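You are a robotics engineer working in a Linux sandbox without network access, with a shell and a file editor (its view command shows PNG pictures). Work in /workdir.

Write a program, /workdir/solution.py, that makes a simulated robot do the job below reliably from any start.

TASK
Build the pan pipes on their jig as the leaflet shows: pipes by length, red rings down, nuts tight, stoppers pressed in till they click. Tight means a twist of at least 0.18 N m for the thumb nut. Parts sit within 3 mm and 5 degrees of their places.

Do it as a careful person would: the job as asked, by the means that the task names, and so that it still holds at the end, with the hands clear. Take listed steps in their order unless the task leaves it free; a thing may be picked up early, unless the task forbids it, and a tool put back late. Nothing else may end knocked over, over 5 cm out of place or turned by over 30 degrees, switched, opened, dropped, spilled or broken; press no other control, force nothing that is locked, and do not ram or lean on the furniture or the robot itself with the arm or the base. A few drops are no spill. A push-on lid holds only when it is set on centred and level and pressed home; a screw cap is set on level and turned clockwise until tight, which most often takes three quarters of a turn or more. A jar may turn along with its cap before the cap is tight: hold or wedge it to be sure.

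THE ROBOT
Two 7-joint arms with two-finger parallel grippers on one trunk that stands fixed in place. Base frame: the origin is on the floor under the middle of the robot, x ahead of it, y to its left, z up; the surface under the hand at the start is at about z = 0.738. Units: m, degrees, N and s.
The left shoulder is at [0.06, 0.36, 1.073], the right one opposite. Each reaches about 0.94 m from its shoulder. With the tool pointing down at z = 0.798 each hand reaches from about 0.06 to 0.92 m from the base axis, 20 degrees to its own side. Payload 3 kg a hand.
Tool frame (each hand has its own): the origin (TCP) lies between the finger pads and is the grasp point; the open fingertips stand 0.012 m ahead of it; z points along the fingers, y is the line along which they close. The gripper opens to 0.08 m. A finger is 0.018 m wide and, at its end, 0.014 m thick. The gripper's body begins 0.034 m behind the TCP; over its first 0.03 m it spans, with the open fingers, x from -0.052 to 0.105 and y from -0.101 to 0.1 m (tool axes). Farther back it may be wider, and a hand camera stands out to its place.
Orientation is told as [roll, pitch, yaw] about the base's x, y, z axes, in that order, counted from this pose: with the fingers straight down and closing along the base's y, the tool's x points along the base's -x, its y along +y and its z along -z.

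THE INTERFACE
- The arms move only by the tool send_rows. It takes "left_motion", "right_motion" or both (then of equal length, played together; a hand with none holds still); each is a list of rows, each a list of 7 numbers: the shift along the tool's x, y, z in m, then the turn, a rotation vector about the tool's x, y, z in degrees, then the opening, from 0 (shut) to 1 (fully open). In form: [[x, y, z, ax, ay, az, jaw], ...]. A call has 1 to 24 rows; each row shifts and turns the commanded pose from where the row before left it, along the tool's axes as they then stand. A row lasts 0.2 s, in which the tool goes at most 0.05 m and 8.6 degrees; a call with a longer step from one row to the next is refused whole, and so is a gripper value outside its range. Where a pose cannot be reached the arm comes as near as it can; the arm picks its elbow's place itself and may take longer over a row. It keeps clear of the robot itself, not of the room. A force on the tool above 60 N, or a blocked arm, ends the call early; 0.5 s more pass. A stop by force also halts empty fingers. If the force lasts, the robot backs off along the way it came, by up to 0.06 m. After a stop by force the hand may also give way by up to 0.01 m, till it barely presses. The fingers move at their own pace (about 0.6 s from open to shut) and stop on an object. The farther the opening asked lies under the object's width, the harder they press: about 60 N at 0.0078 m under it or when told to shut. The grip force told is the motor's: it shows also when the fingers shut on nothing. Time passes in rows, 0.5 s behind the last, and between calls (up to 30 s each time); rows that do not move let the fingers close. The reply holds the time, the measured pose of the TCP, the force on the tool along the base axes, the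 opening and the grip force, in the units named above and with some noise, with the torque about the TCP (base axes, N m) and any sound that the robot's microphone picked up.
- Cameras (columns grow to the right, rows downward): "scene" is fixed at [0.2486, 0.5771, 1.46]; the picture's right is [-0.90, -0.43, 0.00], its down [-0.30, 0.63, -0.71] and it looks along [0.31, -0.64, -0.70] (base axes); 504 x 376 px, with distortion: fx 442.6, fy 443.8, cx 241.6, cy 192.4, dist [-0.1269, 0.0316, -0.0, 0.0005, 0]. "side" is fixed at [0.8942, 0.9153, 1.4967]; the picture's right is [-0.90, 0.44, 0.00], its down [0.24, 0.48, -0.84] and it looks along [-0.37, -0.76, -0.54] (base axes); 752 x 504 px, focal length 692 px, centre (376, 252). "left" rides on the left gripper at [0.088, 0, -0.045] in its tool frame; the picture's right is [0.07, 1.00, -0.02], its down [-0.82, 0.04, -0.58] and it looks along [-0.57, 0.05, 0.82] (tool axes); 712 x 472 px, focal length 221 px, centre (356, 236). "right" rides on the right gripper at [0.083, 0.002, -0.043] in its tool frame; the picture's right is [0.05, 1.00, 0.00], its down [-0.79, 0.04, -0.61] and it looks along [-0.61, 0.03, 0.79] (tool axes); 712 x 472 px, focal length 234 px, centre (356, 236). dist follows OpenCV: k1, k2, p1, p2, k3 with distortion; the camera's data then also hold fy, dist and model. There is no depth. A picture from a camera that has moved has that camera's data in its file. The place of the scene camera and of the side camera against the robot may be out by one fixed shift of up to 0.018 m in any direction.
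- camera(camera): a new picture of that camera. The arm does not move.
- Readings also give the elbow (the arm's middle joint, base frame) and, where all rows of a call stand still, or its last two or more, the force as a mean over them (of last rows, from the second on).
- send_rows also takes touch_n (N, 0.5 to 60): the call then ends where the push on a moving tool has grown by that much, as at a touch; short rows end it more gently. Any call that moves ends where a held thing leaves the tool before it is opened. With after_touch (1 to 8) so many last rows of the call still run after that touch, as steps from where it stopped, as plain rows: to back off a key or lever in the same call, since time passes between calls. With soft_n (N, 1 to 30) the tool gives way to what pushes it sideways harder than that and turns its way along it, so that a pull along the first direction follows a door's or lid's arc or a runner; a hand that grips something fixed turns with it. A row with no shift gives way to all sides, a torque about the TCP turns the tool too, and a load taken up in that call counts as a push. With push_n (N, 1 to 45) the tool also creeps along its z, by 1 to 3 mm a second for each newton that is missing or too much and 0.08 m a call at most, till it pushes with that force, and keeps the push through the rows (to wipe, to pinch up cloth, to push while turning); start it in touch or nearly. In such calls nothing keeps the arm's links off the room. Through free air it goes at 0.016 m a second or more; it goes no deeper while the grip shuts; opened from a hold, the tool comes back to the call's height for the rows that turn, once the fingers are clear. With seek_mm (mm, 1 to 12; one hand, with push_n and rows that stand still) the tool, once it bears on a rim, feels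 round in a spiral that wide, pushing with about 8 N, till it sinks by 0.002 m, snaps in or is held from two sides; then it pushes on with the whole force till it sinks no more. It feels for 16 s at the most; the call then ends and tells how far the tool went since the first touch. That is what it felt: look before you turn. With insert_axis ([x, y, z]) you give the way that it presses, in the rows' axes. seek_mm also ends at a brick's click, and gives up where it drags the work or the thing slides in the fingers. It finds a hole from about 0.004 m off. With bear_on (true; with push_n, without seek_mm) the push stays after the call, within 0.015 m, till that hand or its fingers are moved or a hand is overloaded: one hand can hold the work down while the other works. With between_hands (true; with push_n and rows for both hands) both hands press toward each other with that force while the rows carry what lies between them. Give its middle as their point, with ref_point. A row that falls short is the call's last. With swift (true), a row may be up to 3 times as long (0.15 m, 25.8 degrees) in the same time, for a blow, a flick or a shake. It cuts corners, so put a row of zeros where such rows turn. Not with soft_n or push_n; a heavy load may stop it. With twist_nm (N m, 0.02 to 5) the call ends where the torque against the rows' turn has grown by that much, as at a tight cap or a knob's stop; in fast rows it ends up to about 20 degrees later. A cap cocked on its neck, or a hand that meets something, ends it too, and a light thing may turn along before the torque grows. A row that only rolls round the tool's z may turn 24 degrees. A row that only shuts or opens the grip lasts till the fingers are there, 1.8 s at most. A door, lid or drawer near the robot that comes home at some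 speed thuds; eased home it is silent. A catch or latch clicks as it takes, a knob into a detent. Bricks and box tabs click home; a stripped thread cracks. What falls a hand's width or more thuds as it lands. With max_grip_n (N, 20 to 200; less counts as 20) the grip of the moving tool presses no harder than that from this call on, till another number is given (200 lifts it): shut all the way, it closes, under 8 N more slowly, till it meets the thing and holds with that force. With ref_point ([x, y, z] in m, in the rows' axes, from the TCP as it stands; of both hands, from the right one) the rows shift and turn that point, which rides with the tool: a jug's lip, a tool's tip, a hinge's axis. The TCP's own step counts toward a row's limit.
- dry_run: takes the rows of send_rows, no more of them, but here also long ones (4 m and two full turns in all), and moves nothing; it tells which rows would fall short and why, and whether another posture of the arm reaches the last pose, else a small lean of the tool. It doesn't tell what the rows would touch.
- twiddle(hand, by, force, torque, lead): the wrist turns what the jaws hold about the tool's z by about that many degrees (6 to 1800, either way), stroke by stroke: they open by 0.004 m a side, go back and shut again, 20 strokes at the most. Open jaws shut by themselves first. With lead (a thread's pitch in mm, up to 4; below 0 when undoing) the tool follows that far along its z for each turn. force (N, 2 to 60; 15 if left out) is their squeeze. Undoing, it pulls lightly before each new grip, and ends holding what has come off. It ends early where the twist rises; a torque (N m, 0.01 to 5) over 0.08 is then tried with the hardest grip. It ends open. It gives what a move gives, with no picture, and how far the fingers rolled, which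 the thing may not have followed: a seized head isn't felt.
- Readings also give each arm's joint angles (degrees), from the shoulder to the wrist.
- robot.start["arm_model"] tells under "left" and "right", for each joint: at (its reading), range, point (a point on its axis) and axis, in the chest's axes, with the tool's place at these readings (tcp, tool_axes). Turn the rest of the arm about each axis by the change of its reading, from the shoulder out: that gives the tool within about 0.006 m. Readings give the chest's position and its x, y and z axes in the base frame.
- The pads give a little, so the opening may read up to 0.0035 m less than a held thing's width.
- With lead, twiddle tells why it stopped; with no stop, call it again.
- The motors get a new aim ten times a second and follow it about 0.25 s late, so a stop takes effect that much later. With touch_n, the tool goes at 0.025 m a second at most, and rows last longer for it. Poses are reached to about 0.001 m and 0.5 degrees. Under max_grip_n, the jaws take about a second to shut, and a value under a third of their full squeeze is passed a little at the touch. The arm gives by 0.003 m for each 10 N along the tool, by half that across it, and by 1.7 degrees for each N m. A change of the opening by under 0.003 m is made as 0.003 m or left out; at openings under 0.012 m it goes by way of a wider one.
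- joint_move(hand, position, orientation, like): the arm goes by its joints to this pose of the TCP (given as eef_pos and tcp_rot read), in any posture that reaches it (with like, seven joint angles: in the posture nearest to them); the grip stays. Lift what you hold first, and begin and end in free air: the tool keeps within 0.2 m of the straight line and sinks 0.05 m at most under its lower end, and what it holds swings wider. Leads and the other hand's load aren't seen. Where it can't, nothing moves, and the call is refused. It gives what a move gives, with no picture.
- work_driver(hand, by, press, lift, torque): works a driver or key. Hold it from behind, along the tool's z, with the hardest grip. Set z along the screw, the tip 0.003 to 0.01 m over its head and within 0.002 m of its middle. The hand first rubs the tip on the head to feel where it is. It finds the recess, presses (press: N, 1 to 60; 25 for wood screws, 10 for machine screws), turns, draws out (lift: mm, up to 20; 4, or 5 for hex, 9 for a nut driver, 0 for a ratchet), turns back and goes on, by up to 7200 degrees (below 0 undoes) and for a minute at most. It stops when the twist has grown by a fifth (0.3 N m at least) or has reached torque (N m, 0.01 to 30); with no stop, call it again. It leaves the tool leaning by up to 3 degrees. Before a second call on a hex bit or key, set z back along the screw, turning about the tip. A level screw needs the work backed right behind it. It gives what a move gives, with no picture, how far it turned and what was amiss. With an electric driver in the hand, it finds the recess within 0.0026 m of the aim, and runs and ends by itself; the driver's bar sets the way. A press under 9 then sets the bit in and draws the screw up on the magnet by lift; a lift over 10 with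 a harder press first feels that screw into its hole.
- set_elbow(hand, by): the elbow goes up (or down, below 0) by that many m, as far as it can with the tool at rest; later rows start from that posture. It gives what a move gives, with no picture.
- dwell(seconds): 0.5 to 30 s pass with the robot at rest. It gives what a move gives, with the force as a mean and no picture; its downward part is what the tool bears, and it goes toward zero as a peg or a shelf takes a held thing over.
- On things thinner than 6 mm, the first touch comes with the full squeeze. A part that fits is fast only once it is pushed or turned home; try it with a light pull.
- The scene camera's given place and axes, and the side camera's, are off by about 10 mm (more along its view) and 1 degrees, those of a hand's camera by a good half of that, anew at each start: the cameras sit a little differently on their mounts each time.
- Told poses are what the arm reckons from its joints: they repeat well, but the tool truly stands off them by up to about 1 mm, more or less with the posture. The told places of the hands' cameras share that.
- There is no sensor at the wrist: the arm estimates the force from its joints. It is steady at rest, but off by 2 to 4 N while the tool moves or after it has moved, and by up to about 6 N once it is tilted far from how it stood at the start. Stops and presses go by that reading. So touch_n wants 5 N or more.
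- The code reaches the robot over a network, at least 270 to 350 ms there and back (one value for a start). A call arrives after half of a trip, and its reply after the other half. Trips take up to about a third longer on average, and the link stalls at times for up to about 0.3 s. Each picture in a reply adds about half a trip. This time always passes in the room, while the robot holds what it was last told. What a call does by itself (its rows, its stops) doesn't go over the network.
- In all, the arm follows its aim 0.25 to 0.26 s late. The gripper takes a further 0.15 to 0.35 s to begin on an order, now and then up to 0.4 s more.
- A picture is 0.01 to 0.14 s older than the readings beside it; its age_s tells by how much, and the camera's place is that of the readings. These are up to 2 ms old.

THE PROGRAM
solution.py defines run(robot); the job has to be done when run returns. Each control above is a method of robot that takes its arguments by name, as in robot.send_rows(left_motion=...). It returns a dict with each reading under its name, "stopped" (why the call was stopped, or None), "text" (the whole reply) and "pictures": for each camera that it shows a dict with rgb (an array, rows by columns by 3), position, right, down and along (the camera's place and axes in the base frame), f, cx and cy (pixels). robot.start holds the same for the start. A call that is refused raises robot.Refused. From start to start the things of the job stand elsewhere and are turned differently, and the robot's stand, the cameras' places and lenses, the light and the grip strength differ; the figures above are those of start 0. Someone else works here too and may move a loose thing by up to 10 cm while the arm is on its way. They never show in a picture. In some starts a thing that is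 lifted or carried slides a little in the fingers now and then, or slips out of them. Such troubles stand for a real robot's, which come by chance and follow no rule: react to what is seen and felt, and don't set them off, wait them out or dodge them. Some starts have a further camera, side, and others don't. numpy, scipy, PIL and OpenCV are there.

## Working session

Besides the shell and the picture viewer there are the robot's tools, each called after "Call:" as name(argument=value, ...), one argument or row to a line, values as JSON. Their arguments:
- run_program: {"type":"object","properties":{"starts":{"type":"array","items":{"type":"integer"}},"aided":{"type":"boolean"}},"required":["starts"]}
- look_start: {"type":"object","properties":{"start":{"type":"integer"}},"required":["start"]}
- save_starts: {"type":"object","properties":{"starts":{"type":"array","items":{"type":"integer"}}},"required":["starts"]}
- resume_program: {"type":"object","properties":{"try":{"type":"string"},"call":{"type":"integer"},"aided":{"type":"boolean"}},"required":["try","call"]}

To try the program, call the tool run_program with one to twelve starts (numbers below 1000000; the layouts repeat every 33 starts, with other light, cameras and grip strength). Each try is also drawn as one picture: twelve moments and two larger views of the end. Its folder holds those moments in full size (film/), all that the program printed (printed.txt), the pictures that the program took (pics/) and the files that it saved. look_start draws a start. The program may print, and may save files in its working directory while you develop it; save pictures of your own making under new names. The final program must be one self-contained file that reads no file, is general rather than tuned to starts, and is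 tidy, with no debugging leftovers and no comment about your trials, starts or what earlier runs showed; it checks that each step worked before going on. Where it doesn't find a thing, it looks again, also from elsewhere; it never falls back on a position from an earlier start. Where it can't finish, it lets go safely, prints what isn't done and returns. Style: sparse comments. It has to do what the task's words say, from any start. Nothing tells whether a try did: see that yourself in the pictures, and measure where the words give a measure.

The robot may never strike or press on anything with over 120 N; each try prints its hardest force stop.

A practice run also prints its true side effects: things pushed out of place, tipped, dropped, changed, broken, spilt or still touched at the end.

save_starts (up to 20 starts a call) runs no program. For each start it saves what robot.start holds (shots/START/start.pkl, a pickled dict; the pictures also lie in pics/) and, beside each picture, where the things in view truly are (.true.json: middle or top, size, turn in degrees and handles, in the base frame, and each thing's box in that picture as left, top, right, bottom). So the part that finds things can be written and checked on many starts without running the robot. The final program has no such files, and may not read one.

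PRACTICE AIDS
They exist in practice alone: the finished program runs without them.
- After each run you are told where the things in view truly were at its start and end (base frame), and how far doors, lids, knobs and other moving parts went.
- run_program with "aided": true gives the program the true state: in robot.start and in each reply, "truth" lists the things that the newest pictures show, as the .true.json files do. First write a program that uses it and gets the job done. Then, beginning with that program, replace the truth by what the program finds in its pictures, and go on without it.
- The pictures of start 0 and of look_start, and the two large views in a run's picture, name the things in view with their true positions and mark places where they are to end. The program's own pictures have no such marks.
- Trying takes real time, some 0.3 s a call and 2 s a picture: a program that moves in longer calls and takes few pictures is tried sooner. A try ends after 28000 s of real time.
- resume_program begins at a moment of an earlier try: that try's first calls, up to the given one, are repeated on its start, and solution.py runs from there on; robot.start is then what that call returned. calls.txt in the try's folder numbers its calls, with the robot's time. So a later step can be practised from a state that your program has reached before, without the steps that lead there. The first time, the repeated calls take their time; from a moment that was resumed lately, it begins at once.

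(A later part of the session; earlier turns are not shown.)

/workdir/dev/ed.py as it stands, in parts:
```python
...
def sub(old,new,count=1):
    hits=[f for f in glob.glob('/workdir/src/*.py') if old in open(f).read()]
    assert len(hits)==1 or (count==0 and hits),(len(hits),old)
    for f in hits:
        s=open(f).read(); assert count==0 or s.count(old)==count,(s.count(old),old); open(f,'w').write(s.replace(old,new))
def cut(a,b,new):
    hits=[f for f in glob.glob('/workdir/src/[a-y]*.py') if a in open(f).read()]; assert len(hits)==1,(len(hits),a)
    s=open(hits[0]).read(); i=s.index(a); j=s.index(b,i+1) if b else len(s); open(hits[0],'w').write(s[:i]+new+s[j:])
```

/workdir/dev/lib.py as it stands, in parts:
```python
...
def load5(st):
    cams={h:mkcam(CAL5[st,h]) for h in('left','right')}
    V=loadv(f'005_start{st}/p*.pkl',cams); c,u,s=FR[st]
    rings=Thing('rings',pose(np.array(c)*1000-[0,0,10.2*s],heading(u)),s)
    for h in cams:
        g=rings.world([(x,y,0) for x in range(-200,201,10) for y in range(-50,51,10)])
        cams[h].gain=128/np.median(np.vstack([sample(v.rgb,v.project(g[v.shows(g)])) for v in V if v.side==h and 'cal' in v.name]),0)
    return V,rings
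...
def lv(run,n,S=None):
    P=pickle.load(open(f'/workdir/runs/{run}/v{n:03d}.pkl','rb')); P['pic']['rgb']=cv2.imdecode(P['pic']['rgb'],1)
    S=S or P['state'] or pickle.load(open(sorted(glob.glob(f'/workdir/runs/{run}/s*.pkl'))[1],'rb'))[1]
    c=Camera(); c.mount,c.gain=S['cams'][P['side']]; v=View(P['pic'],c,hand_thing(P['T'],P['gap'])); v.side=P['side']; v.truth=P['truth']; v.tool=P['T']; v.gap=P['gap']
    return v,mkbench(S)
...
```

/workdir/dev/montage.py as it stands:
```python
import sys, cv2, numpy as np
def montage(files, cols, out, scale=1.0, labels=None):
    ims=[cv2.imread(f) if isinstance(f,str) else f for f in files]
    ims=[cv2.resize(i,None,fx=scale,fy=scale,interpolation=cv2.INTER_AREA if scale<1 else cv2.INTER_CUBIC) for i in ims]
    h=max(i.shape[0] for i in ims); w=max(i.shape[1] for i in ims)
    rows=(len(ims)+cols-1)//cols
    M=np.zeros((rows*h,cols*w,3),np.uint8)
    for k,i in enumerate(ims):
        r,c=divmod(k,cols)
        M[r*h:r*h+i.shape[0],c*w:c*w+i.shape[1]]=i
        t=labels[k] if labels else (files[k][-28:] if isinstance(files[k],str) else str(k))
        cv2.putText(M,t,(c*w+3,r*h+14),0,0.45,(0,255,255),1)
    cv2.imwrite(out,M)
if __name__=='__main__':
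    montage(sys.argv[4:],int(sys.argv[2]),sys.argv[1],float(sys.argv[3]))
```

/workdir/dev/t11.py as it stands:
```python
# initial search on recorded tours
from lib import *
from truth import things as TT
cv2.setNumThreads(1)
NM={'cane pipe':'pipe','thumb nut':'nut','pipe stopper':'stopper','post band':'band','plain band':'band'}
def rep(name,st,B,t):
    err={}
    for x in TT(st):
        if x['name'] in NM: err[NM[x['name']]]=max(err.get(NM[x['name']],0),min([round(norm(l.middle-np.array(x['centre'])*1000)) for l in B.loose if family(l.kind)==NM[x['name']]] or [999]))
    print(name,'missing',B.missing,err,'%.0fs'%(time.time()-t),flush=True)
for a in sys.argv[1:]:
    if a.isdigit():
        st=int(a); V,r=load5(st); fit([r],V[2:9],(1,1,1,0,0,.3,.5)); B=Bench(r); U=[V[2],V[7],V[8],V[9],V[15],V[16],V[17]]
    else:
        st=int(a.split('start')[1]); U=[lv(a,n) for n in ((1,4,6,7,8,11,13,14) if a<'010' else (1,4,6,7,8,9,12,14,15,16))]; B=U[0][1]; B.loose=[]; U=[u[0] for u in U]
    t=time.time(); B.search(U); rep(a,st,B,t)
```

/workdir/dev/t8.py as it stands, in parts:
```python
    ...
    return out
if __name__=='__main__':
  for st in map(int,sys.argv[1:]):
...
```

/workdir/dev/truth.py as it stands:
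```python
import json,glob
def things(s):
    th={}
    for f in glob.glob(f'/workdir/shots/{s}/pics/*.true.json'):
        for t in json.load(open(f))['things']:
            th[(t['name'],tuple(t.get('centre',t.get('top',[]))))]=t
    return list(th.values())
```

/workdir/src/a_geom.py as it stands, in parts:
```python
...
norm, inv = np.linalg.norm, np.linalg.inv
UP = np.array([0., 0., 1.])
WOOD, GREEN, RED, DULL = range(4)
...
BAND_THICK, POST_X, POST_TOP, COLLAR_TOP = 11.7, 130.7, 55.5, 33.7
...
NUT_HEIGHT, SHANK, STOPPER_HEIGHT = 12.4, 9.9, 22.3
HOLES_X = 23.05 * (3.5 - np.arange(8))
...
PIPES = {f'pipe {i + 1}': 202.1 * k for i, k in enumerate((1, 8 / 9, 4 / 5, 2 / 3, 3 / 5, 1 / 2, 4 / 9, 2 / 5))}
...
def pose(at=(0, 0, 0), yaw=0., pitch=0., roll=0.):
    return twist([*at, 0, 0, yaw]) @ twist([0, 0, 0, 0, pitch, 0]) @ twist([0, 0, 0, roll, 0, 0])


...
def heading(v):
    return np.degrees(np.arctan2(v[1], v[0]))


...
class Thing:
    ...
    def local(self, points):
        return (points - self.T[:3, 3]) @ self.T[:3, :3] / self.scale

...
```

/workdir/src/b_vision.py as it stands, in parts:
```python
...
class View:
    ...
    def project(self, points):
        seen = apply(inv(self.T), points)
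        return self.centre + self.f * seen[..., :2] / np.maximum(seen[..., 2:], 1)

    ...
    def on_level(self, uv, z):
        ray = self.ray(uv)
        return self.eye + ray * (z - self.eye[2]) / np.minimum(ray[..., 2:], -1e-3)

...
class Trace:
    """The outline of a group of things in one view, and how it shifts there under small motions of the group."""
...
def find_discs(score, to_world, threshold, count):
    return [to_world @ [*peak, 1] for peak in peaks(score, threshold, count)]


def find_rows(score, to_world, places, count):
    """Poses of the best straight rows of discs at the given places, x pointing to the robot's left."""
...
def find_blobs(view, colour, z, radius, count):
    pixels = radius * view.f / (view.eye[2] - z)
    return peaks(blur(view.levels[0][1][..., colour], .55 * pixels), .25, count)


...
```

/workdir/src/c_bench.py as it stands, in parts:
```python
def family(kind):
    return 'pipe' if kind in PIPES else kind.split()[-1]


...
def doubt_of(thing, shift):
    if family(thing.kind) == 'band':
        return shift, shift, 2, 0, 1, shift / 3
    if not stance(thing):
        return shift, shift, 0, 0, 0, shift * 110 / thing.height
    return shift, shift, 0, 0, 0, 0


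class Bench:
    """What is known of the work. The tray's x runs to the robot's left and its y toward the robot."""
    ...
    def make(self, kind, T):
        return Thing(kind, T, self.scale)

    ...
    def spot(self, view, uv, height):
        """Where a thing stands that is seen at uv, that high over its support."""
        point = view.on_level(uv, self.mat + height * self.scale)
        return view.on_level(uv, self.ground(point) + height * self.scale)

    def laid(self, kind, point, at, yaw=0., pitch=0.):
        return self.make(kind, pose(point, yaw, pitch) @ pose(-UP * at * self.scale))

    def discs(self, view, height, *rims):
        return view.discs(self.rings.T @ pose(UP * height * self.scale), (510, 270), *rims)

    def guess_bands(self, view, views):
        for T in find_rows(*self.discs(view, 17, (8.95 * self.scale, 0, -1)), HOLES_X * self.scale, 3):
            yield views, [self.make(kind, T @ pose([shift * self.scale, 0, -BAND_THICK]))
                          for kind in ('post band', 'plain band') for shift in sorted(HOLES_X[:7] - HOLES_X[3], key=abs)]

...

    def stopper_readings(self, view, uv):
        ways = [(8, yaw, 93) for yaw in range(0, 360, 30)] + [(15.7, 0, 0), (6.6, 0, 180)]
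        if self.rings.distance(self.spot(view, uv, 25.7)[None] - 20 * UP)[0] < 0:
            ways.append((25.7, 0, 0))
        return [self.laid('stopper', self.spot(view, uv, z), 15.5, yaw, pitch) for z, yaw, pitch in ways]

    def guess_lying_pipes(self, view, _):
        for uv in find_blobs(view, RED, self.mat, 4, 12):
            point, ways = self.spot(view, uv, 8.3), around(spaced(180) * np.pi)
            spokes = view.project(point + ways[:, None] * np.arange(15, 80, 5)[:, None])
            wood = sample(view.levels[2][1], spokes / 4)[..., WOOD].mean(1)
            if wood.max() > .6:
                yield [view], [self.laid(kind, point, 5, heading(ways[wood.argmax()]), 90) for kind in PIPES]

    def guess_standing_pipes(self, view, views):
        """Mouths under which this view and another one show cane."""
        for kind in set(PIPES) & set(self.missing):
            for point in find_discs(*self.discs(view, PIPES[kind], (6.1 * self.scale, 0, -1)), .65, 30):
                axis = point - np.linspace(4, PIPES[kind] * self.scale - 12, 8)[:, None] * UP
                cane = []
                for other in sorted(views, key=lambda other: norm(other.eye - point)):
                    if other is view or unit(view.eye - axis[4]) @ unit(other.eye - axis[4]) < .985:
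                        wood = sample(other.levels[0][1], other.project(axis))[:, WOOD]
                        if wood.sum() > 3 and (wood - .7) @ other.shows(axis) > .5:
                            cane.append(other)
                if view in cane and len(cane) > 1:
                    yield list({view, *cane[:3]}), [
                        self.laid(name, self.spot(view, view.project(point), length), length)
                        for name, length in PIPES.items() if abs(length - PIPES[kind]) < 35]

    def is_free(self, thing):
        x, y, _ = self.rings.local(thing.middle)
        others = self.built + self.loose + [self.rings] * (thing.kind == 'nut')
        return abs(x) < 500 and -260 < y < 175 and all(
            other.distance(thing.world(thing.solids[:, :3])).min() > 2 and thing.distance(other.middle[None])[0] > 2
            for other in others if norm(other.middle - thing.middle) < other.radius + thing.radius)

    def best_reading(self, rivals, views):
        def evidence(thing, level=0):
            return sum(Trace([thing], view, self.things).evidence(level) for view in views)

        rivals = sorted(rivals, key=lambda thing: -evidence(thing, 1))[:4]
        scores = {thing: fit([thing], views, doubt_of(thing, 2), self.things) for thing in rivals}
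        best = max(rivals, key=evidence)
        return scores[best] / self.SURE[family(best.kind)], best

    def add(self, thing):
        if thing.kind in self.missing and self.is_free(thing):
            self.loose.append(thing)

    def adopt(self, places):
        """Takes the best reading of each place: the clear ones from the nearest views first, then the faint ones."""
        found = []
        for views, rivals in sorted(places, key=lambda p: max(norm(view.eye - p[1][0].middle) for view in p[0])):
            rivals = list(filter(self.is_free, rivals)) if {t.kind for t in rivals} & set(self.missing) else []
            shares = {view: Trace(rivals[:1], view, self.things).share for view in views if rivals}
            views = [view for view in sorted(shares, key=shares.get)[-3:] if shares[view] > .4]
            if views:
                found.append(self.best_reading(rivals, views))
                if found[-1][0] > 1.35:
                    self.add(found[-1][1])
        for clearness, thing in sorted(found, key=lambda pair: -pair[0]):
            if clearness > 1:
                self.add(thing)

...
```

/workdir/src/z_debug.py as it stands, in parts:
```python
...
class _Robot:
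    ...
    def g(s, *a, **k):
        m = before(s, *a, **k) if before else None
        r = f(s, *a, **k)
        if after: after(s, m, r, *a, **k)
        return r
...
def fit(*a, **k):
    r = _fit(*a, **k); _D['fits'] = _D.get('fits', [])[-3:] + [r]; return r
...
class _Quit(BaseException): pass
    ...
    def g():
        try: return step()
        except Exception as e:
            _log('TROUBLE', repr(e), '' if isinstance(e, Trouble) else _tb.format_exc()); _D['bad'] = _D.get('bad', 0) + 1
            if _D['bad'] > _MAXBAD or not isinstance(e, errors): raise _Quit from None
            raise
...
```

```bash
cd /workdir; cat src/f_job.py; cat src/z_debug.py; cat dev/build.py dev/ed.py dev/lg
```

```text
# x, z: the place on the jig; lead: how far above it the part meets the work; short: how far above it the part may stop.
Seat = namedtuple('Seat', 'name kind x z lead short')
BAND_TOP = POCKET_FLOOR + COLLAR_TOP + BAND_THICK
BAND_SEATS = [Seat('post band', 'post band', 0, POCKET_FLOOR, POCKET_TOP - POCKET_FLOOR, 2),
              Seat('plain band', 'plain band', 0, BAND_TOP - BAND_THICK, POST_TOP - COLLAR_TOP, 2)]
NUT_SEATS = [Seat(name, 'nut', x, BAND_TOP, POCKET_FLOOR + POST_TOP - BAND_TOP, 7.5)
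             for name, x in (('right nut', -POST_X), ('left nut', POST_X))]
PIPE_SEATS = [Seat(kind, kind, x, JIG_TOP, BAND_TOP - JIG_TOP, 4) for kind, x in zip(PIPES, HOLES_X)]
STOPPER_SEATS = [Seat(f'stopper of {kind}', 'stopper', x, JIG_TOP + PIPES[kind] - SHANK, SHANK, 6.5)
                 for kind, x in zip(PIPES, HOLES_X)]
TIGHT = .32
GRIP_FORCE = {'band': 50, 'nut': 28, 'pipe': 28, 'stopper': 38}
# Where a camera looks at first: x toward its own side, y, distance, yaw and pitch.
TOUR = ((20, 0, 260, 0, 30), (20, 0, 240, 0, -5), (20, 0, 240, 50, 5), (20, 0, 210, -50, 30), (0, 0, 220, -100, 0),
        (190, -110, 360, 0, 30), (310, -110, 360, 0, 30), (260, -20, 360, 0, 30))
PECKS = sorted(((x, y, 0) for x in range(-2, 3) for y in range(-1, 2)), key=lambda p: norm(p) + abs(p[1]) / 4)[:11]


def eye_over(point, distance, yaw=0., pitch=30.):
    """The tool pose whose camera looks at the point."""
    return tool(point, yaw, pitch) @ pose(np.multiply([.59, 0, -.81], distance) - [85, 0, -44])


def aligned(arm, goal, target):
    """The tool pose near the goal that puts the arm's load on the target."""
    turn = heading((inv(target) @ goal @ arm.grasp)[:3, 0])
    return target @ pose(yaw=round(turn / 180) * 180 if family(arm.load.kind) == 'band' else turn) @ inv(arm.grasp)


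class Job:
    def __init__(self, robot):
        self.arms = [Arm(robot, side) for side in ('right', 'left')]
        self.bench = self.planner = self.origin = self.vanished = None
        self.parts, self.clicked = {}, set()

    def find_rings(self, arm):
        for spot in ((600, -120), (560, 60), (500, -260), (680, -200), (450, 0)):
            arm.move(arm.within_reach(tool([*spot, 1110], 0, 30)), rest=2)
            view = arm.look()
            for row in find_rows(*view.discs(pose([580, 0, 755]), (330, 480), (6.2, 0, -1), (12.5, 1, 1)), RINGS_X, 1):
                return Thing('rings', row @ pose(-10 * UP))
        raise Trouble('the work is nowhere to be seen')

    def tour(self, arm, rings):
        """Calibrates the arm's camera on the row of rings and returns the views that show its half of the mat."""
        views, sightings = [], []
        for x, y, distance, yaw, pitch in TOUR:
            goal = eye_over(rings.world([x * arm.sign, y, 0]), distance, yaw * arm.sign, pitch)
            high = rings.T[2, 3] + (190 if views and x < 100 else 280)
            arm.follow(through(arm.aim, *map(arm.within_reach, (at_level(arm.aim, high), at_level(goal, high), goal))), 80, 3)
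            views.append(arm.look())
            if len(views) == 1:
                mat = rings.world(list(itertools.product(range(-200, 201, 10), range(-50, 51, 10), [0])))
                arm.camera.gain = 128 / np.median(sample(views[0].rgb, views[0].project(mat[views[0].shows(mat)])), 0)
            if sighting := sight_rings(views[-1], rings, 7):
                sightings.append(sighting)
                error = calibrate(sightings, rings)
        arm.move(parking(rings, arm))
        if len(sightings) < 5 or error > 1:
            arm.camera = Camera()
            raise Trouble(f'the {arm.side} camera could not be calibrated')
        return [views[0], views[3], *views[-3:]]

    def locate(self):
        for arm in self.arms:
            arm.move(at_level(arm.aim, 1110))
        self.arms[1].move(tool([420, 420, 1110]))
        rings = self.find_rings(self.arms[0])
        views = [view for arm in self.arms for view in self.tour(arm, rings)]
        fit([rings], views, (1, 1, 1, 0, 0, .3, .5))
        self.bench = Bench(rings)
        self.planner = Planner(self.bench, self.arms)
        self.follow_work(views[:2])
        self.bench.search(views)
        self.vanished = rings.middle

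    def park(self, arm):
        spot = parking(self.bench.rings, arm)
        if apart(spot, arm.aim, 5, 5):
            arm.follow(self.planner.room(arm).route(spot, arm.gap))

    def travel(self, arm, goal, opening=None, ignore=()):
        self.park(self.planner.partner(arm))
        arm.follow(self.planner.room(arm, *ignore).route(goal, max(arm.gap, opening or 0)), opening, rest=2)

    def look_at(self, point, distance):
        goal = eye_over(point, distance)
        arm = min(self.arms, key=lambda arm: norm(arm.within_reach(goal) - goal) + norm(arm.aim - goal) / 5)
        self.travel(arm, arm.within_reach(goal), 80)
        return arm.look()

    def survey(self, near):
        """Looks over the mat, beginning near that point, until nothing is missing."""
        spots = [(x, -90, 0) for x in (-330, -210, -70, 70, 210, 330)] + [(x, 70, 0) for x in (-280, -100, 100, 280)]
        spots = self.bench.rings.world(spots) + self.planner.whim * self.planner.random.normal(size=3) * [2, 2, 0]
        views = []
        for spot in sorted(spots, key=lambda spot: norm(spot - near)):
            if self.bench.missing:
                views.append(self.look_at(spot, 350))
                self.bench.search(views, 1)

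    def observe(self, arm):
        view = arm.look()
        for thing in self.bench.check(view):
            self.vanished = thing.middle
        if self.vanished is not None:
            self.bench.search([view])
        return view

    def follow_work(self, views):
        if not (self.bench.follow_work(views) or self.bench.find_work(views[0]) and self.bench.follow_work(views)):
            raise Trouble('the jig is not where it was')

    def follow_load(self, arm):
        """Takes a view and measures in it how the load lies in the fingers."""
        view, frame = arm.look(), arm.T
        trials = [self.bench.make(arm.load.kind, arm.load.T) for _ in range(2)]
        scores = [fit([trial], [view], spread, self.bench.things, frame, 3)
                  for trial, spread in zip(trials, ((.6, .4, .6, .3, 1, .3), (4, .4, 4, .3, 6, .3)))]
        if max(scores) < .7 * Bench.SURE[family(arm.load.kind)]:
            raise Trouble(f'the {arm.load.kind} is not held as planned')
        seen = trials[int(scores[1] > 1.1 * scores[0])]
        arm.load.T, arm.grasp = seen.T, inv(frame) @ seen.T
        view.carried.append(seen)
        return view

    def pick(self, move):
        """Takes the thing, unless a closer look calls for a new plan."""
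        arm, thing, bench = move.arm, move.thing, self.bench
        planned, clear, views = thing.T @ move.hold, 38 if thing.kind in PIPES else 26, []
        for lift in (115, clear):
            self.travel(arm, shifted(thing.T @ move.hold, UP * lift), move.opening, [thing])
            views.append(self.observe(arm))
            if self.vanished is not None or apart(planned, thing.T @ move.hold, 4, 12):
                return False
        fit([thing], views, np.maximum(doubt_of(thing, .7), (0, 0, .7, 0, 0, 0)), bench.things)
        grip = thing.T @ move.hold
        arm.settle(shifted(grip, UP * (clear - 4)))
        if arm.descend(grip) > 2.5:
            raise Trouble(f'the fingers were stopped on the way to the {thing.kind}')
        arm.jaws(0, 2, max_grip_n=GRIP_FORCE[family(thing.kind)])
        if abs(arm.gap - move.width + 1) > (3 if move.rest is None else 9):
            arm.jaws(move.opening)
            raise Trouble(f'the grip missed the {thing.kind}')
        arm.load, arm.grasp = thing, pose((inv(arm.T) @ grip)[:3, 3] * [1, 0, 1]) @ inv(move.hold)
        self.origin = arm.T, thing.T
        bench.loose.remove(thing)
        bench.held.append(thing)
        arm.rise(clear)
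        return True

    def let_go(self, arm, place, among):
        thing, arm.load = arm.load, None
        thing.T = place
        self.bench.held.remove(thing)
        among.append(thing)
        arm.jaws(arm.gap + 6.5, 1)
        arm.rise(32)

    def put_down(self, arm, goal, place):
        self.travel(arm, shifted(goal, UP * (32 if arm.load.kind in PIPES else 14)))
        arm.descend(goal, 2)
        self.let_go(arm, place, self.bench.loose)

    def host(self, seat):
        return [self.parts[PIPE_SEATS[STOPPER_SEATS.index(seat)]]] if seat.kind == 'stopper' else []

    def target(self, seat):
        for pipe in self.host(seat):
            return pose(pipe.world(UP * (pipe.height - SHANK)), heading(self.bench.jig.T[:3, 0]))
        return self.bench.jig.T @ pose(np.multiply([seat.x, 0, seat.z], self.bench.scale))

    def lookout(self, arm, above):
        """A pose beside the given one from which the load does not hide its seat."""
        level = pose(yaw=angles(above)[0])[:3, :3]
        band = family(arm.load.kind) == 'band'
        for back, side, lift in ((-70, 80, 10), (-20, 80, 10)) if band else ((0, 55, 60), (0, 50, 100), (0, 25, 70)):
            poses = np.array([shifted(above, level @ [back, side * sign, lift]) for sign in (1, -1)])
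            best = self.planner.choose(self.planner.room(arm), poses, arm.gap)
            if best and best[0] < 15:
                return best[1]
        return shifted(above, 60 * UP)

    def sight(self, arm, goal, seat):
        """Measures the load and its seat from two places, and returns the tool pose that joins them."""
        views = []
        for first in (True, False):
            above = shifted(goal, UP * (seat.lead + 9))
            self.travel(arm, self.lookout(arm, above) if first else above, ignore=self.host(seat) * (not first))
            views.append(self.follow_load(arm))
            if seat.kind == 'stopper':
                self.bench.follow_pipe(*self.host(seat), views)
            else:
                self.follow_work(views)
            goal = aligned(arm, goal, self.target(seat))
        return goal

    def insert(self, arm, goal, seat):
        """Lowers the load into its seat; where it lands on the rim, tries again a little aside."""
        level = pose(yaw=angles(goal)[0])[:3, :3]
        for peck in PECKS:
            aim = shifted(goal, level @ peck * .9)
            arm.settle(shifted(aim, UP * (seat.lead + 3)))
            if arm.descend(aim, 2) < seat.short:
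                self.follow_load(arm)
                seated = aligned(arm, arm.T, self.target(seat)) @ arm.grasp
                miss = np.abs(arm.load.cloud() - self.bench.make(seat.kind, seated).cloud()).max(0)
                return (miss < [5, 5, seat.short + 2]).all()
            arm.rise(goal[2, 3] + seat.lead + 3 - arm.aim[2, 3])
        return False

    def build_in(self, move, seat):
        arm, goal = move.arm, move.goal
        arm.snapped = False
        for _ in range(2):
            goal = self.sight(arm, goal, seat)
            if apart(goal, move.goal, np.inf, 25):
                raise Trouble(f'the {seat.kind} has turned in the fingers')
            if self.insert(arm, goal, seat):
                self.let_go(arm, self.target(seat), self.bench.built)
                self.parts[seat] = move.thing
                if arm.snapped:
                    self.clicked.add(seat)
                return self.confirm(seat, [arm.look()], move.thing)
        raise Trouble(f'the {seat.kind} does not go in')

    def confirm(self, seat, views, thing):
        """A part that is not seen on its seat is looked for; if it turns up elsewhere, its step has failed."""
        bench = self.bench
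        if not bench.is_seated(thing, views, seat.short):
            count = sum(other.kind == thing.kind for other in bench.things)
            bench.built.remove(thing)
            self.survey(thing.middle)
            if sum(other.kind == thing.kind for other in bench.things) >= count:
                raise Trouble(f'the {seat.kind} did not stay in its place')
            bench.built.append(thing)

    def mount(self, seat):
        for _ in range(10):
            if self.vanished is not None or all(thing.kind != seat.kind for thing in self.bench.loose):
                self.survey(self.bench.rings.middle if self.vanished is None else self.vanished)
                self.vanished = None
            move = self.planner.plan(seat.kind, self.target(seat), *self.host(seat))
            if not move:
                raise Trouble(f'no {seat.kind} is within reach')
            if not self.pick(move):
                continue
            if move.rest is None:
                return self.build_in(move, seat)
            self.put_down(move.arm, move.goal, move.rest)
        raise Trouble(f'the {seat.kind} could not be taken')

    def tighten(self, seat):
        at = self.target(seat)[:3, 3] + 16.5 * UP
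        arm, (yaw, stroke) = max(((arm, self.planner.sweep(arm, at)) for arm in self.arms),
                                 key=lambda pair: pair[1][1] - norm(pair[0].aim[:3, 3] - at) / 20)
        if stroke < 30:
            raise Trouble('there is no room to turn the nut')
        opening, turned = 24.6 * self.bench.scale + 7, 0
        self.travel(arm, tool(at + 35 * UP, yaw), opening)
        self.follow_work([arm.look()])
        at = self.target(seat)[:3, 3] + 16.5 * UP
        arm.settle(tool(at + 18 * UP, yaw))
        if arm.descend(tool(at, yaw)) > 3:
            raise Trouble('the fingers do not get round the nut')
        while turned < 3600:
            arm.jaws(0, max_grip_n=GRIP_FORCE['nut'])
            count = -(-stroke // (24 if turned + stroke < 1300 else 12))
            stopped = arm.send([tool(at, yaw - stroke * (i + 1) / count) for i in range(count)], twist_nm=.2)
            back = (yaw - angles(arm.aim)[0] + 20) % 360 - 20
            if stopped and back < 25 and arm.send([tool(at, yaw - turn) for turn in np.arange(back + 3, min(stroke, 75), 3)],
                                                  twist_nm=TIGHT):
                arm.jaws(opening)
                arm.rise(35)
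                return self.confirm(seat._replace(short=1.5), [arm.look()], self.parts[seat])
            arm.jaws(opening)
            turned += stroke
            count = int(abs(back) // 23.5) + 1
            arm.follow([tool(at, yaw - back * i / count) for i in range(count, -1, -1)], rest=0)
        raise Trouble('the nut does not get tight')

    def press(self, seat):
        """Presses the stopper home with the shut fingertips."""
        if seat in self.clicked:
            return
        stopper = self.parts[seat]
        poses = shifted(self.target(seat) @ ALL_ROUND @ DOWNWARD, UP * (STOPPER_HEIGHT * self.bench.scale + 12.3))
        best = cheapest((*choice, arm) for arm in self.arms
                        if (choice := self.planner.choose(self.planner.room(arm, stopper), poses, 0, 100)))
        if not best:
            raise Trouble('the stopper is out of reach')
        _, home, arm = best
        arm.snapped = False
        self.travel(arm, shifted(home, 14 * UP), 0)
        arm.descend(home, 2)
        for force in (15, 28, 44):
            if not arm.snapped:
                arm.send([], rest=6, push_n=force)
        arm.aim = arm.T
        arm.rise(25)
        if arm.snapped:
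            self.clicked.add(seat)

    def recover(self):
        """Brings both hands clear and empty; what one still holds goes back where it came from."""
        for arm in self.arms:
            load, arm.load = arm.load, None
            arm.send([], rest=4)
            arm.aim = arm.T
            if load and arm.gap < 8:
                self.bench.held.remove(load)
                self.vanished = load.middle
            else:
                arm.load = load
            if not arm.load and arm.opening < 5 < arm.gap:
                arm.jaws(arm.gap + 7)
            if arm.aim[2, 3] < 1060:
                arm.rise(60 if arm.load else 30)
            if arm.load:
                self.put_down(arm, *self.origin)

    def withdraw(self):
        for arm in sorted(self.arms, key=lambda arm: arm.aim[2, 3]):
            self.park(arm)

    def steps(self):
        yield 'find the work', self.locate
        for seat in BAND_SEATS + NUT_SEATS + PIPE_SEATS + STOPPER_SEATS:
            yield f'fit the {seat.name}', partial(self.mount, seat)
            if seat.kind == 'nut':
                yield f'tighten the {seat.name}', partial(self.tighten, seat)
        for seat in STOPPER_SEATS:
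            yield f'press the {seat.name}', partial(self.press, seat)
        yield 'bring the hands clear', self.withdraw

    def attempt(self, name, step, errors):
        for failures in range(6):
            try:
                if self.planner:
                    self.planner.whim = 4. * max(failures - 1, 0)
                if failures:
                    self.recover()
                step()
                return True
            except errors as error:
                print(f'{name}: {error}')
        return False


def run(robot):
    job, errors = Job(robot), (Trouble, robot.Refused)
    steps = list(job.steps())
    while steps and job.attempt(*steps[0], errors):
        steps.pop(0)
    if steps:
        if job.attempt('let go', job.recover, errors) and job.planner:
            job.attempt(*steps[-1], errors)
        print('Not done:', '; '.join(name for name, _ in steps[:-1] or steps))
    else:
        print('The pan pipes are built.')
import pickle as _pk, time as _tm, base64 as _b64, traceback as _tb
np.set_printoptions(precision=2, suppress=True, linewidth=200)
cv2.setNumThreads(1)
_D = dict(n=0, calls=0, job=None, t=0, t0=_tm.time(), truth={})
def _log(*a): print('%6.1f #%d' % (_D['t'], _D['calls']), *a, file=open('log.txt', 'a'))
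def _p(T): return '[%.1f %.1f %.1f | %.1f %.1f %.1f]' % (*T[:3, 3], *angles(T))
def _d(a, b): s = inv(a) @ b; return np.r_[s[:3, 3], Rotation.from_matrix(s[:3, :3]).as_rotvec(degrees=True)]
def _state(j):
    b = j.bench
    if not b: return None
    return dict(rings=(b.rings.T, b.scale), built=[(t.kind, t.T) for t in b.built], loose=[(t.kind, t.T) for t in b.loose],
                held=[(t.kind, t.T) for t in b.held], cams={a.side: (a.camera.mount, a.camera.gain) for a in j.arms},
                parts={s.name: b.built.index(t) for s, t in j.parts.items() if t in b.built}, clicked=[s.name for s in j.clicked])
class _Robot:
    def __init__(s, r): s.r, s.start, s.Refused = r, r.start, r.Refused
    def __getattr__(s, name):
        def call(**k):
            R = getattr(s.r, name)(**k); _D['calls'] += 1; _D['t'] = R.get('time', _D['t'])
            if name == 'camera':
                _D['pic'] = R['pictures'][k['camera']]; _D['tr'] = R.get('truth')
            else:
                h = 'left' if 'left_motion' in k or k.get('hand') == 'left' else 'right'; rows = k.get(h + '_motion', [])
                _log('   .', h[0], len(rows), {a: b for a, b in k.items() if 'motion' not in a} or '', np.array(R[h + '_eef_pos']) * 1000, R[h + '_tcp_rot'][::-1],
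                     'F', R[h + '_ft_force'], 'Tz', R[h + '_ft_torque'][2], 'gap %.1f' % (R[h + '_finger_gap'] * 1000), R[h + '_grasp_force'],
                     (R['stopped'] or '')[11:75], R.get('heard') or '', [l[:260] for l in R['text'].split('\n') if 'short' in l or 'reach' in l] or '')
            return R
        return call
def _wrap(cls, name, before=None, after=None):
    f = getattr(cls, name)
    def g(s, *a, **k):
        m = before(s, *a, **k) if before else None
        r = f(s, *a, **k)
        if after: after(s, m, r, *a, **k)
        return r
    setattr(cls, name, g)
def _look(arm, m, v):
    P = dict(_D['pic']); P['rgb'] = cv2.imencode('.png', v.rgb)[1]
    _pk.dump(dict(pic=P, side=arm.side, T=arm.T, gap=arm.gap, state=_state(_D['job']), truth=_D['tr'], call=_D['calls']), open('v%03d.pkl' % _D['n'], 'wb'))
    v.n = _D['n']; _log('  look v%03d' % _D['n'], arm.side, _tb.extract_stack()[-3].name); _D['n'] += 1
_wrap(Arm, 'look', None, _look)
def _true(t):
    L = _D.get('tr') or []; L = L['things'] if isinstance(L, dict) else L
    e = sorted((t.middle - np.array(x['centre']) * 1000 for x in L if 'centre' in x), key=norm)
    return 'err %s' % e[0] if e and norm(e[0]) < 12 else ''
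_wrap(Planner, 'plan', lambda s, *a: _tm.time(), lambda s, t, m, *a: _log(' PLAN %.0fs' % (_tm.time() - t), m and (m.arm.side, m.thing.kind, stance(m.thing), 'cost %.0f' % m.cost, 'at', s.bench.rings.local(m.thing.middle).round().tolist(), _p(m.thing.T @ m.hold), 'open %.1f' % m.opening, 'build' if m.rest is None else 'rest', _p(m.goal))))
_wrap(Job, 'follow_load', lambda s, arm: arm.grasp, lambda s, g, r, arm: _log('  load moved', _d(inv(arm.grasp), inv(g)), 'tip', (arm.grasp - g)[:3, 3], 'score', np.array(_D['fits'][-2:]), _true(arm.load)))
_wrap(Bench, 'follow_work', lambda s, v: s.jig.T, lambda s, T, r, v: _log('  work moved', r, _d(T, s.jig.T), ['%.2f' % Trace(s.built[1:3] or [s.jig], w, s.things).score() for w in v], _true(s.built[:3][-1])))
_wrap(Bench, 'follow_pipe', lambda s, p, v: p.T, lambda s, T, r, p, v: _log('  pipe moved', _d(T, p.T)[:3], ['%.2f' % Trace([p], w, s.things).score() for w in v]))
_wrap(Bench, 'check', None, lambda s, m, r, v: r and _log('  GONE', [(t.kind, s.rings.local(t.middle).round().tolist()) for t in r]))
_wrap(Bench, 'search', lambda s, *a: list(s.loose), lambda s, m, r, *a: _log('  search', [(t.kind, stance(t), s.rings.local(t.middle).round().tolist()) for t in s.loose if t not in m], 'missing', s.missing))
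_wrap(Bench, 'is_seated', None, lambda s, m, r, t, v, sh: _log('  seated' if r else '  NOT SEATED', t.kind, _true(t)))
_wrap(Arm, 'descend', None, lambda s, m, r, g, *a: _log('  descend left %.1f' % r, 'off', (s.T - g)[:2, 3]))
_wrap(Job, 'pick', lambda s, mv: mv.thing.T, lambda s, T, r, mv: _log('  picked', r, r and _d(T, s.origin[1]), 'gap %.1f of %.1f' % (mv.arm.gap, mv.width)))
_wrap(Job, 'insert', None, lambda s, m, r, arm, g, seat: _log('  inserted', r, _d(aligned(arm, arm.T, s.target(seat)) @ arm.grasp, arm.load.T)))
_wrap(Arm, 'follow', None, lambda s, m, r, P, *a, **k: apart(P[-1], s.T, 3, 2) and _log('  MISSED', _p(P[-1]), _p(s.T), s.read('joint angles'), s.reply['text'][-300:].replace('\n', ' ')))
_wrap(Job, 'tour', None, lambda s, m, r, arm, rings: _log('  mount', _d(np.eye(4), arm.camera.mount), 'rings', rings.T[:3, 3], '%.2f' % heading(rings.T[:3, 0]), '%.4f' % rings.scale))
_fit = fit
def fit(*a, **k):
    r = _fit(*a, **k); _D['fits'] = _D.get('fits', [])[-3:] + [r]; return r
_cal = calibrate
def calibrate(*a):
    r = _cal(*a); _log('  rms %.2f' % r, len(a[0])); return r
class _Quit(BaseException): pass
_attempt = Job.attempt
def _att(s, name, step, errors):
    _log('STEP', name, 'real %.0fs' % (_tm.time() - _D['t0']))
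    _pk.dump((name, _state(s)), open('s%04d.pkl' % _D['calls'], 'wb'))
    def g():
        try: return step()
        except Exception as e:
            _log('TROUBLE', repr(e), '' if isinstance(e, Trouble) else _tb.format_exc()); _D['bad'] = _D.get('bad', 0) + 1
            if _D['bad'] > _MAXBAD or not isinstance(e, errors): raise _Quit from None
            raise
    return _attempt(s, name, g, errors)
Job.attempt = _att
_steps = Job.steps
def _st(s):
    _D['job'] = s; L = list(_steps(s))
    if _RESUME:
        _D['calls'], (name, S) = _pk.loads(_b64.b64decode(_RESUME))
        b = s.bench = Bench(Thing('rings', *S['rings'])); s.planner = Planner(b, s.arms)
        b.built, b.loose = ([b.make(*x) for x in S[k]] for k in ('built', 'loose')); b.jig = b.built[0]
        for a in s.arms: a.camera.mount, a.camera.gain = S['cams'][a.side]
        seats = {x.name: x for x in BAND_SEATS + NUT_SEATS + PIPE_SEATS + STOPPER_SEATS}
        s.parts = {seats[k]: b.built[i] for k, i in S['parts'].items()}; s.clicked = {seats[k] for k in S['clicked']}
        L = L[[n for n, _ in L].index(name):]
    return L[:[n for n, _ in L].index(_STOP)] + L[-1:] if _STOP else L
Job.steps = _st
_run = run
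def run(robot):
    try: _run(_Robot(robot))
    except _Quit: print('QUIT')
    _log('END real %.0fs' % (_tm.time() - _D['t0']))
# usage: build.py [final] [resume=TRY:CALL] [stop="step name"] [bad=N]
import sys,glob,pickle,base64
o=dict(a.split('=',1) if '=' in a else (a,1) for a in sys.argv[1:])
src='\n\n'.join(open(f).read() for f in sorted(glob.glob('/workdir/src/[a-y]_*.py')))
if 'final' not in o:
    r=''
    if 'resume' in o:
        t,c=o['resume'].split(':'); r=base64.b64encode(pickle.dumps((int(c),pickle.load(open(f'/workdir/runs/{t}/s{int(c):04d}.pkl','rb'))))).decode()
    src+=f"\n\n_RESUME={r!r}\n_STOP={o.get('stop')!r}\n_MAXBAD={int(o.get('bad',25))}\n"+open('/workdir/src/z_debug.py').read()
compile(src,'s','exec'); open('/workdir/solution.py','w').write(src); print(len(src.splitlines()),'lines')
import glob
def sub(old,new,count=1):
    hits=[f for f in glob.glob('/workdir/src/*.py') if old in open(f).read()]
    assert len(hits)==1 or (count==0 and hits),(len(hits),old)
    for f in hits:
        s=open(f).read(); assert count==0 or s.count(old)==count,(s.count(old),old); open(f,'w').write(s.replace(old,new))
def cut(a,b,new):
    hits=[f for f in glob.glob('/workdir/src/[a-y]*.py') if a in open(f).read()]; assert len(hits)==1,(len(hits),a)
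    s=open(hits[0]).read(); i=s.index(a); j=s.index(b,i+1) if b else len(s); open(hits[0],'w').write(s[:i]+new+s[j:])
#!/bin/bash
# lg RUN FROMCALL TOCALL [all]
awk -v a=$2 -v b=$3 -v all=$4 '{n=substr($2,2)+0; if(n>=a&&n<=b&&(all!=""||$3!=".")) print}' /workdir/runs/$1/log.txt | tr -s ' ' | cut -c1-${W:-210}
```

```bash
cd /workdir/dev && cat > e1.py <<'EOF'
from ed import *
cut("    def guess_bands(self, view, views):","    def stopper_readings(",'''    def best_views(self, thing, views):
        shares = {view: Trace([thing], view, self.things).share for view in views}
        return [view for view in sorted(shares, key=shares.get)[-3:] if shares[view] > .4]

    def evidence(self, thing, views, level=0):
        return sum(Trace([thing], view, self.things).evidence(level) for view in views)

    def guess_bands(self, view, views):
        for T in find_rows(*self.discs(view, 17, (8.95 * self.scale, 0, -1)), HOLES_X * self.scale, 3):
            band = self.make('plain band', T @ pose(-UP * BAND_THICK))
            if self.is_free(band) and (best := self.best_views(band, views)):
                fit([band], best, doubt_of(band, 2), self.things)
                rivals = [self.make(kind, band.T @ pose([shift * self.scale, 0, 0]))
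                          for kind in ('post band', 'plain band') for shift in HOLES_X[:7] - HOLES_X[3]]
                band = max(rivals, key=lambda rival: self.evidence(rival, best))
                yield -self.evidence(band, best), best, [band]

    def guess_nuts(self, view, _):
        for point in find_discs(*self.discs(view, NUT_HEIGHT, (12 * self.scale, 1, 1), (2.7, 0, -1)), .35, 14):
            nut = self.laid('nut', self.spot(view, view.project(point), NUT_HEIGHT), NUT_HEIGHT)
            yield norm(view.eye - point), [view], [nut]

    def guess_stoppers(self, view, _):
        for uv in find_blobs(view, GREEN, self.mat, 7, 60):
            yield norm(view.eye - view.on_level(uv, self.mat)), [view], self.stopper_readings(view, uv)

''')
sub('''                yield [view], [self.laid(kind, point, 5, heading(ways[wood.argmax()]), 90) for kind in PIPES]
''','''                yield -wood.max(), [view], [self.laid(kind, point, 5, heading(ways[wood.argmax()]), 90) for kind in PIPES]
''')
cut("                if view in cane and len(cane) > 1:","    def is_free(",'''                if view in cane and len(cane) > 1:
                    cane = [view] + [other for other in cane if other is not view][:2]
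                    pipe = self.laid(kind, self.spot(view, view.project(point), PIPES[kind]), PIPES[kind])
                    if (evidence := self.evidence(pipe, cane)) > 5:
                        yield -evidence, cane, [pipe]

''')
cut("    def best_reading(","    def add(",'''    def best_reading(self, rivals, views):
        rivals = sorted(rivals, key=lambda thing: -self.evidence(thing, views, 1))[:4]
        scores = {thing: fit([thing], views, doubt_of(thing, 2), self.things) for thing in rivals}
        best = max(rivals, key=lambda thing: self.evidence(thing, views))
        return scores[best] / self.SURE[family(best.kind)], best

''')
cut("    def adopt(","        for clearness, thing in sorted(found",'''    def adopt(self, guesses):
        """Takes the best reading of each guess: the clear ones in their rank's order first, then the faint ones."""
        found = []
        for _, views, rivals in sorted(guesses, key=lambda guess: guess[0]):
            rivals = list(filter(self.is_free, rivals)) if {t.kind for t in rivals} & set(self.missing) else []
            if rivals and (views := self.best_views(rivals[0], views)):
                found.append(self.best_reading(rivals, views))
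                if found[-1][0] > 1.35:
                    self.add(found[-1][1])
''')
EOF
python3 e1.py; python3 build.py final; export OMP_NUM_THREADS=1; (python3 t11.py 009_start0 010_start0 010_start1 010_start8 010_start14 1 3 4 > /tmp/a.txt 2>&1 &  python3 t11.py 7 8 14 17 18 33 36 43 67 > /tmp/b.txt 2>&1; wait); cat /tmp/a.txt /tmp/b.txt; cat lib.py | head -60
```

```text
1385 lines
009_start0 missing [] {'band': 1, 'pipe': 1, 'nut': 1, 'stopper': 1} 16s
010_start0 missing [] {'band': 2, 'pipe': 1, 'nut': 2, 'stopper': 1} 20s
010_start1 missing ['pipe 2'] {'band': 3, 'pipe': 60, 'nut': 1, 'stopper': 2} 20s
010_start8 missing [] {'band': 2, 'pipe': 1, 'nut': 0, 'stopper': 1} 20s
010_start14 missing [] {'band': 2, 'pipe': 2, 'nut': 1, 'stopper': 3} 21s
1 missing [] {'band': 2, 'pipe': 2, 'nut': 1, 'stopper': 1} 13s
3 missing [] {'band': 3, 'pipe': 92, 'nut': 1, 'stopper': 1} 13s
4 missing [] {'band': 2, 'pipe': 2, 'nut': 1, 'stopper': 2} 14s
7 missing [] {'band': 0, 'pipe': 2, 'nut': 1, 'stopper': 1} 15s
8 missing [] {'band': 2, 'pipe': 1, 'nut': 1, 'stopper': 1} 13s
14 missing [] {'band': 2, 'pipe': 2, 'nut': 2, 'stopper': 1} 14s
17 missing [] {'band': 1, 'pipe': 1, 'nut': 2, 'stopper': 4} 13s
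18 missing [] {'band': 1, 'pipe': 2, 'nut': 1, 'stopper': 2} 13s
33 missing ['pipe 6'] {'band': 2, 'pipe': 90, 'nut': 3, 'stopper': 3} 14s
36 missing [] {'band': 3, 'pipe': 2, 'nut': 2, 'stopper': 3} 13s
43 missing [] {'band': 1, 'pipe': 1, 'nut': 1, 'stopper': 2} 14s
67 missing [] {'band': 2, 'pipe': 65, 'nut': 1, 'stopper': 2} 14s
import glob,pickle,time,sys,os
sys.path.insert(0,'/workdir/dev')
exec('\n\n'.join(open(f).read() for f in sorted(glob.glob('/workdir/src/[a-y]_*.py'))))
from montage import montage
np.set_printoptions(precision=2,suppress=True,linewidth=170)
_FLIP=np.diag([-1.,1,-1,1])
def mkcam(cal=None):
    c=Camera()
    if cal is not None: c.mount=twist(np.r_[cal[:3]*1000,np.degrees(cal[3:6])])
    return c
def loadv(pat,cams):
    V=[]
    for f in sorted(glob.glob('/workdir/runs/'+pat)):
        P=pickle.load(open(f,'rb')); h='left' if '_left_' in f else 'right'; r=P['readings']
        T=pose(np.array(r[h+'_eef_pos'])*1000,*r[h+'_tcp_rot'][::-1])@_FLIP
        v=View(P,cams[h],hand_thing(T,r[h+'_finger_gap']*1000)); v.side=h; v.name=os.path.basename(f)[:-4]; v.truth=P.get('truth'); V.append(v)
    return V
def bgr(a): return np.ascontiguousarray(np.clip(a,0,255).astype(np.uint8)[...,::-1])
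def draw(v,things,scene=(),k=3,m=25,crop=True,size=None):
    g=v.camera.gain if v.camera.gain is not None else 1.2
    uv=np.vstack([Trace([t],v,list(scene)+list(things)).uv for t in things]+[np.zeros((0,2))])
    if size and len(uv): k=float(np.clip(size/(np.ptp(uv,axis=0).max()+14),.3,8)); m=int(7*k)
    im=cv2.resize(bgr(v.rgb*g*1.1),None,fx=k,fy=k,interpolation=cv2.INTER_CUBIC); uv=(uv+.5)*k-.5
    for u in uv: cv2.circle(im,tuple(int(round(x)) for x in u),1 if k>1.5 else 0,(255,255,0),-1)
    if crop and len(uv):
        lo=np.maximum(uv.min(0).astype(int)-m,0); hi=uv.max(0).astype(int)+m; im=im[lo[1]:hi[1],lo[0]:hi[0]]
    elif crop: im=cv2.resize(im,(150,100))
    return cv2.rotate(im,cv2.ROTATE_180)
CAL5=pickle.load(open('/workdir/dev/cal5.pkl','rb')); FR=pickle.load(open('/workdir/dev/frames.pkl','rb'))
STARTS=[1,3,4,7,8,14,17,18,33,36,43,67]
def load5(st):
    cams={h:mkcam(CAL5[st,h]) for h in('left','right')}
    V=loadv(f'005_start{st}/p*.pkl',cams); c,u,s=FR[st]
    rings=Thing('rings',pose(np.array(c)*1000-[0,0,10.2*s],heading(u)),s)
    for h in cams:
        g=rings.world([(x,y,0) for x in range(-200,201,10) for y in range(-50,51,10)])
        cams[h].gain=128/np.median(np.vstack([sample(v.rgb,v.project(g[v.shows(g)])) for v in V if v.side==h and 'cal' in v.name]),0)
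    return V,rings
def load0(pat):
    cams={h:mkcam(np.load(f'/workdir/dev/cal0_{h}.npy')) for h in('left','right')}
    C=loadv('004_start0/p0[01][02]*cal.pkl',cams)
    rings=Thing('rings',pose([603.2,-24.1,747.7],82.78)@pose([0,100,0]),.975)
    for h in cams:
        g=rings.world([(x,y,0) for x in range(-200,201,10) for y in range(-50,51,10)])
        cams[h].gain=128/np.median(np.vstack([sample(v.rgb,v.project(g[v.shows(g)])) for v in C if v.side==h]),0)
    return loadv(pat,cams),rings
def drawm(v,things,scene=(),size=300):
    T=Trace(list(things),v,scene); uv=T.uv
    w=T.weight; T.weight=np.eye(len(uv)); sc=T.match()[0]
    k=float(np.clip(size/(np.ptp(uv,axis=0).max()+10),.3,10)); m=int(5*k)
    lo=np.maximum(uv.min(0).astype(int)-5,0); hi=uv.max(0).astype(int)+6
    im=cv2.resize(bgr(v.rgb*v.camera.gain*1.2)[lo[1]:hi[1],lo[0]:hi[0]],None,fx=k,fy=k,interpolation=cv2.INTER_CUBIC)
    for u,s in zip((uv-lo+.5)*k-.5,sc): cv2.circle(im,tuple(int(round(x)) for x in u),1,(255,255,0) if s>.5 else (0,255,255) if s>.25 else (255,0,255),-1)
    return cv2.rotate(im,cv2.ROTATE_180)
def mkbench(S):
    b=Bench(Thing('rings',*S['rings'])); b.built,b.loose,b.held=([b.make(*x) for x in S[k]] for k in('built','loose','held')); b.jig=b.built[0]; return b
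def lv(run,n,S=None):
    P=pickle.load(open(f'/workdir/runs/{run}/v{n:03d}.pkl','rb')); P['pic']['rgb']=cv2.imdecode(P['pic']['rgb'],1)
    S=S or P['state'] or pickle.load(open(sorted(glob.glob(f'/workdir/runs/{run}/s*.pkl'))[1],'rb'))[1]
    c=Camera(); c.mount,c.gain=S['cams'][P['side']]; v=View(P['pic'],c,hand_thing(P['T'],P['gap'])); v.side=P['side']; v.truth=P['truth']; v.tool=P['T']; v.gap=P['gap']
```

```bash
cd /workdir/dev && cat > t12.py <<'EOF'
from lib import *
from truth import things as TT
cv2.setNumThreads(1)
def data(a):
    if a.isdigit():
        st=int(a); V,r=load5(st); fit([r],V[2:9],(1,1,1,0,0,.3,.5)); B=Bench(r); U=[V[2],V[7],V[8],V[9],V[15],V[16],V[17]]
    else:
        st=int(a.split('start')[1]); U=[lv(a,n) for n in ((1,4,6,7,8,11,13,14) if a<'010' else (1,4,6,7,8,9,12,14,15,16))]; B=U[0][1]; B.loose=[]; U=[u[0] for u in U]
    return st,B,U
if __name__=='__main__':
  for a in sys.argv[1:]:
    st,B,U=data(a)
    tp=sorted([np.array(x['centre'])*1000 for x in TT(st) if x['name']=='cane pipe'],key=lambda c:-c[2])
    G=sorted([g for v in U for g in B.guess_standing_pipes(v,U)],key=lambda g:g[0])
    print(a,len(G))
    for i,k in enumerate(PIPES):
        L=[g for g in G if g[2][0].kind==k]
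        print(' ',k,B.rings.local(tp[i]).round()[:2],'true',[round(-g[0]) for g in L if norm(g[2][0].middle-tp[i])<6][:5],'false',[(round(-g[0]),B.rings.local(g[2][0].middle).round()[:2].tolist(),[U.index(v) for v in g[1]]) for g in L if norm(g[2][0].middle-tp[i])>=6][:2])
EOF
OMP_NUM_THREADS=1 python3 t12.py 010_start1 3 33 67
```

```text
010_start1 37
  pipe 1 [-302.  -85.] true [57, 40] false []
  pipe 2 [-334. -133.] true [] false [(14, [-302.0, -96.0], [3, 2])]
  pipe 3 [243. -53.] true [79, 52, 52] false [(18, [-336.0, -145.0], [3, 2])]
  pipe 4 [ 336. -125.] true [72, 72, 72] false [(6, [-233.0, -66.0], [2, 0])]
  pipe 5 [ 259. -148.] true [73, 73, 73] false [(19, [339.0, -130.0], [8, 7, 9]), (10, [342.0, -135.0], [9, 8, 7])]
  pipe 6 [-240.  -78.] true [70, 70, 48, 28] false [(10, [296.0, -60.0], [8, 9, 7]), (7, [-251.0, -132.0], [4, 5])]
  pipe 7 [-251. -139.] true [34, 34, 17] false [(10, [296.0, -60.0], [8, 9, 7]), (9, [-242.0, -81.0], [2, 3, 0])]
  pipe 8 [293. -60.] true [37, 27, 21] false [(16, [-253.0, -143.0], [2, 3, 5]), (15, [-251.0, -143.0], [4, 5])]
3 41
  pipe 1 [-317. -145.] true [70, 70, 38] false []
  pipe 2 [ 289. -125.] true [38, 33] false [(10, [240.0, -84.0], [5, 6])]
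  pipe 3 [231. -92.] true [47, 47, 47] false []
  pipe 4 [ 257. -137.] true [45, 45, 45] false [(5, [222.0, -99.0], [5, 6, 1])]
  pipe 5 [-246. -132.] true [46, 46, 46] false [(10, [-251.0, -78.0], [2, 4]), (5, [-238.0, -78.0], [1, 3, 0])]
  pipe 6 [312. -46.] true [37, 37, 22] false [(24, [-240.0, -78.0], [1, 3, 0]), (12, [-241.0, -145.0], [3, 1])]
  pipe 7 [-240.  -78.] true [41, 40, 40] false [(26, [311.0, -46.0], [5, 6, 4]), (10, [-342.0, -68.0], [2, 3, 1])]
  pipe 8 [-342.  -66.] true [40, 40, 40] false [(32, [-240.0, -78.0], [1, 0, 3]), (12, [-237.0, -77.0], [2, 0, 3])]
33 34
  pipe 1 [ 259. -156.] true [29, 20] false []
  pipe 2 [259. -77.] true [31, 25, 24] false []
  pipe 3 [-241. -136.] true [47, 47, 44] false []
  pipe 4 [-344.  -70.] true [59, 59, 42] false [(12, [-248.0, -84.0], [2, 0, 4]), (9, [-235.0, -156.0], [3, 4])]
  pipe 5 [-298. -170.] true [38, 35, 15] false [(39, [-344.0, -69.0], [2, 3, 1]), (9, [-227.0, -143.0], [2, 4])]
  pipe 6 [-239.  -81.] true [32, 25, 25] false [(9, [-344.0, -67.0], [2, 3, 1]), (8, [-299.0, -186.0], [3, 2])]
  pipe 7 [ 331. -141.] true [38, 38, 34] false [(21, [-239.0, -80.0], [1, 0, 3]), (11, [291.0, -44.0], [4, 6, 5])]
  pipe 8 [293. -45.] true [34, 24, 16] false [(17, [-239.0, -80.0], [1, 0, 3])]
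67 57
  pipe 1 [-302.  -86.] true [62, 62, 46] false []
  pipe 2 [-334. -135.] true [35, 35] false [(14, [-305.0, -94.0], [2, 3, 1]), (13, [-307.0, -111.0], [3, 2])]
  pipe 3 [244. -53.] true [66, 66, 66] false [(9, [-343.0, -157.0], [3, 2]), (8, [-340.0, -144.0], [2, 3, 1])]
  pipe 4 [ 337. -124.] true [54, 54, 40] false [(15, [281.0, -57.0], [4, 1, 2]), (8, [238.0, -144.0], [1, 3])]
  pipe 5 [ 260. -148.] true [43, 43, 43, 36] false [(27, [340.0, -127.0], [5, 6, 4]), (24, [284.0, -58.0], [4, 1, 2])]
  pipe 6 [-240.  -79.] true [48, 34, 33, 33] false [(15, [259.0, -154.0], [5, 6, 4]), (12, [-251.0, -136.0], [2, 3, 1])]
  pipe 7 [-251. -141.] true [40, 23, 22, 22, 22] false [(22, [295.0, -57.0], [6, 5, 4]), (15, [-240.0, -82.0], [2, 3, 0])]
  pipe 8 [294. -60.] true [30, 28, 28] false [(34, [-263.0, -144.0], [4, 6]), (14, [-250.0, -144.0], [2, 3, 1])]
```

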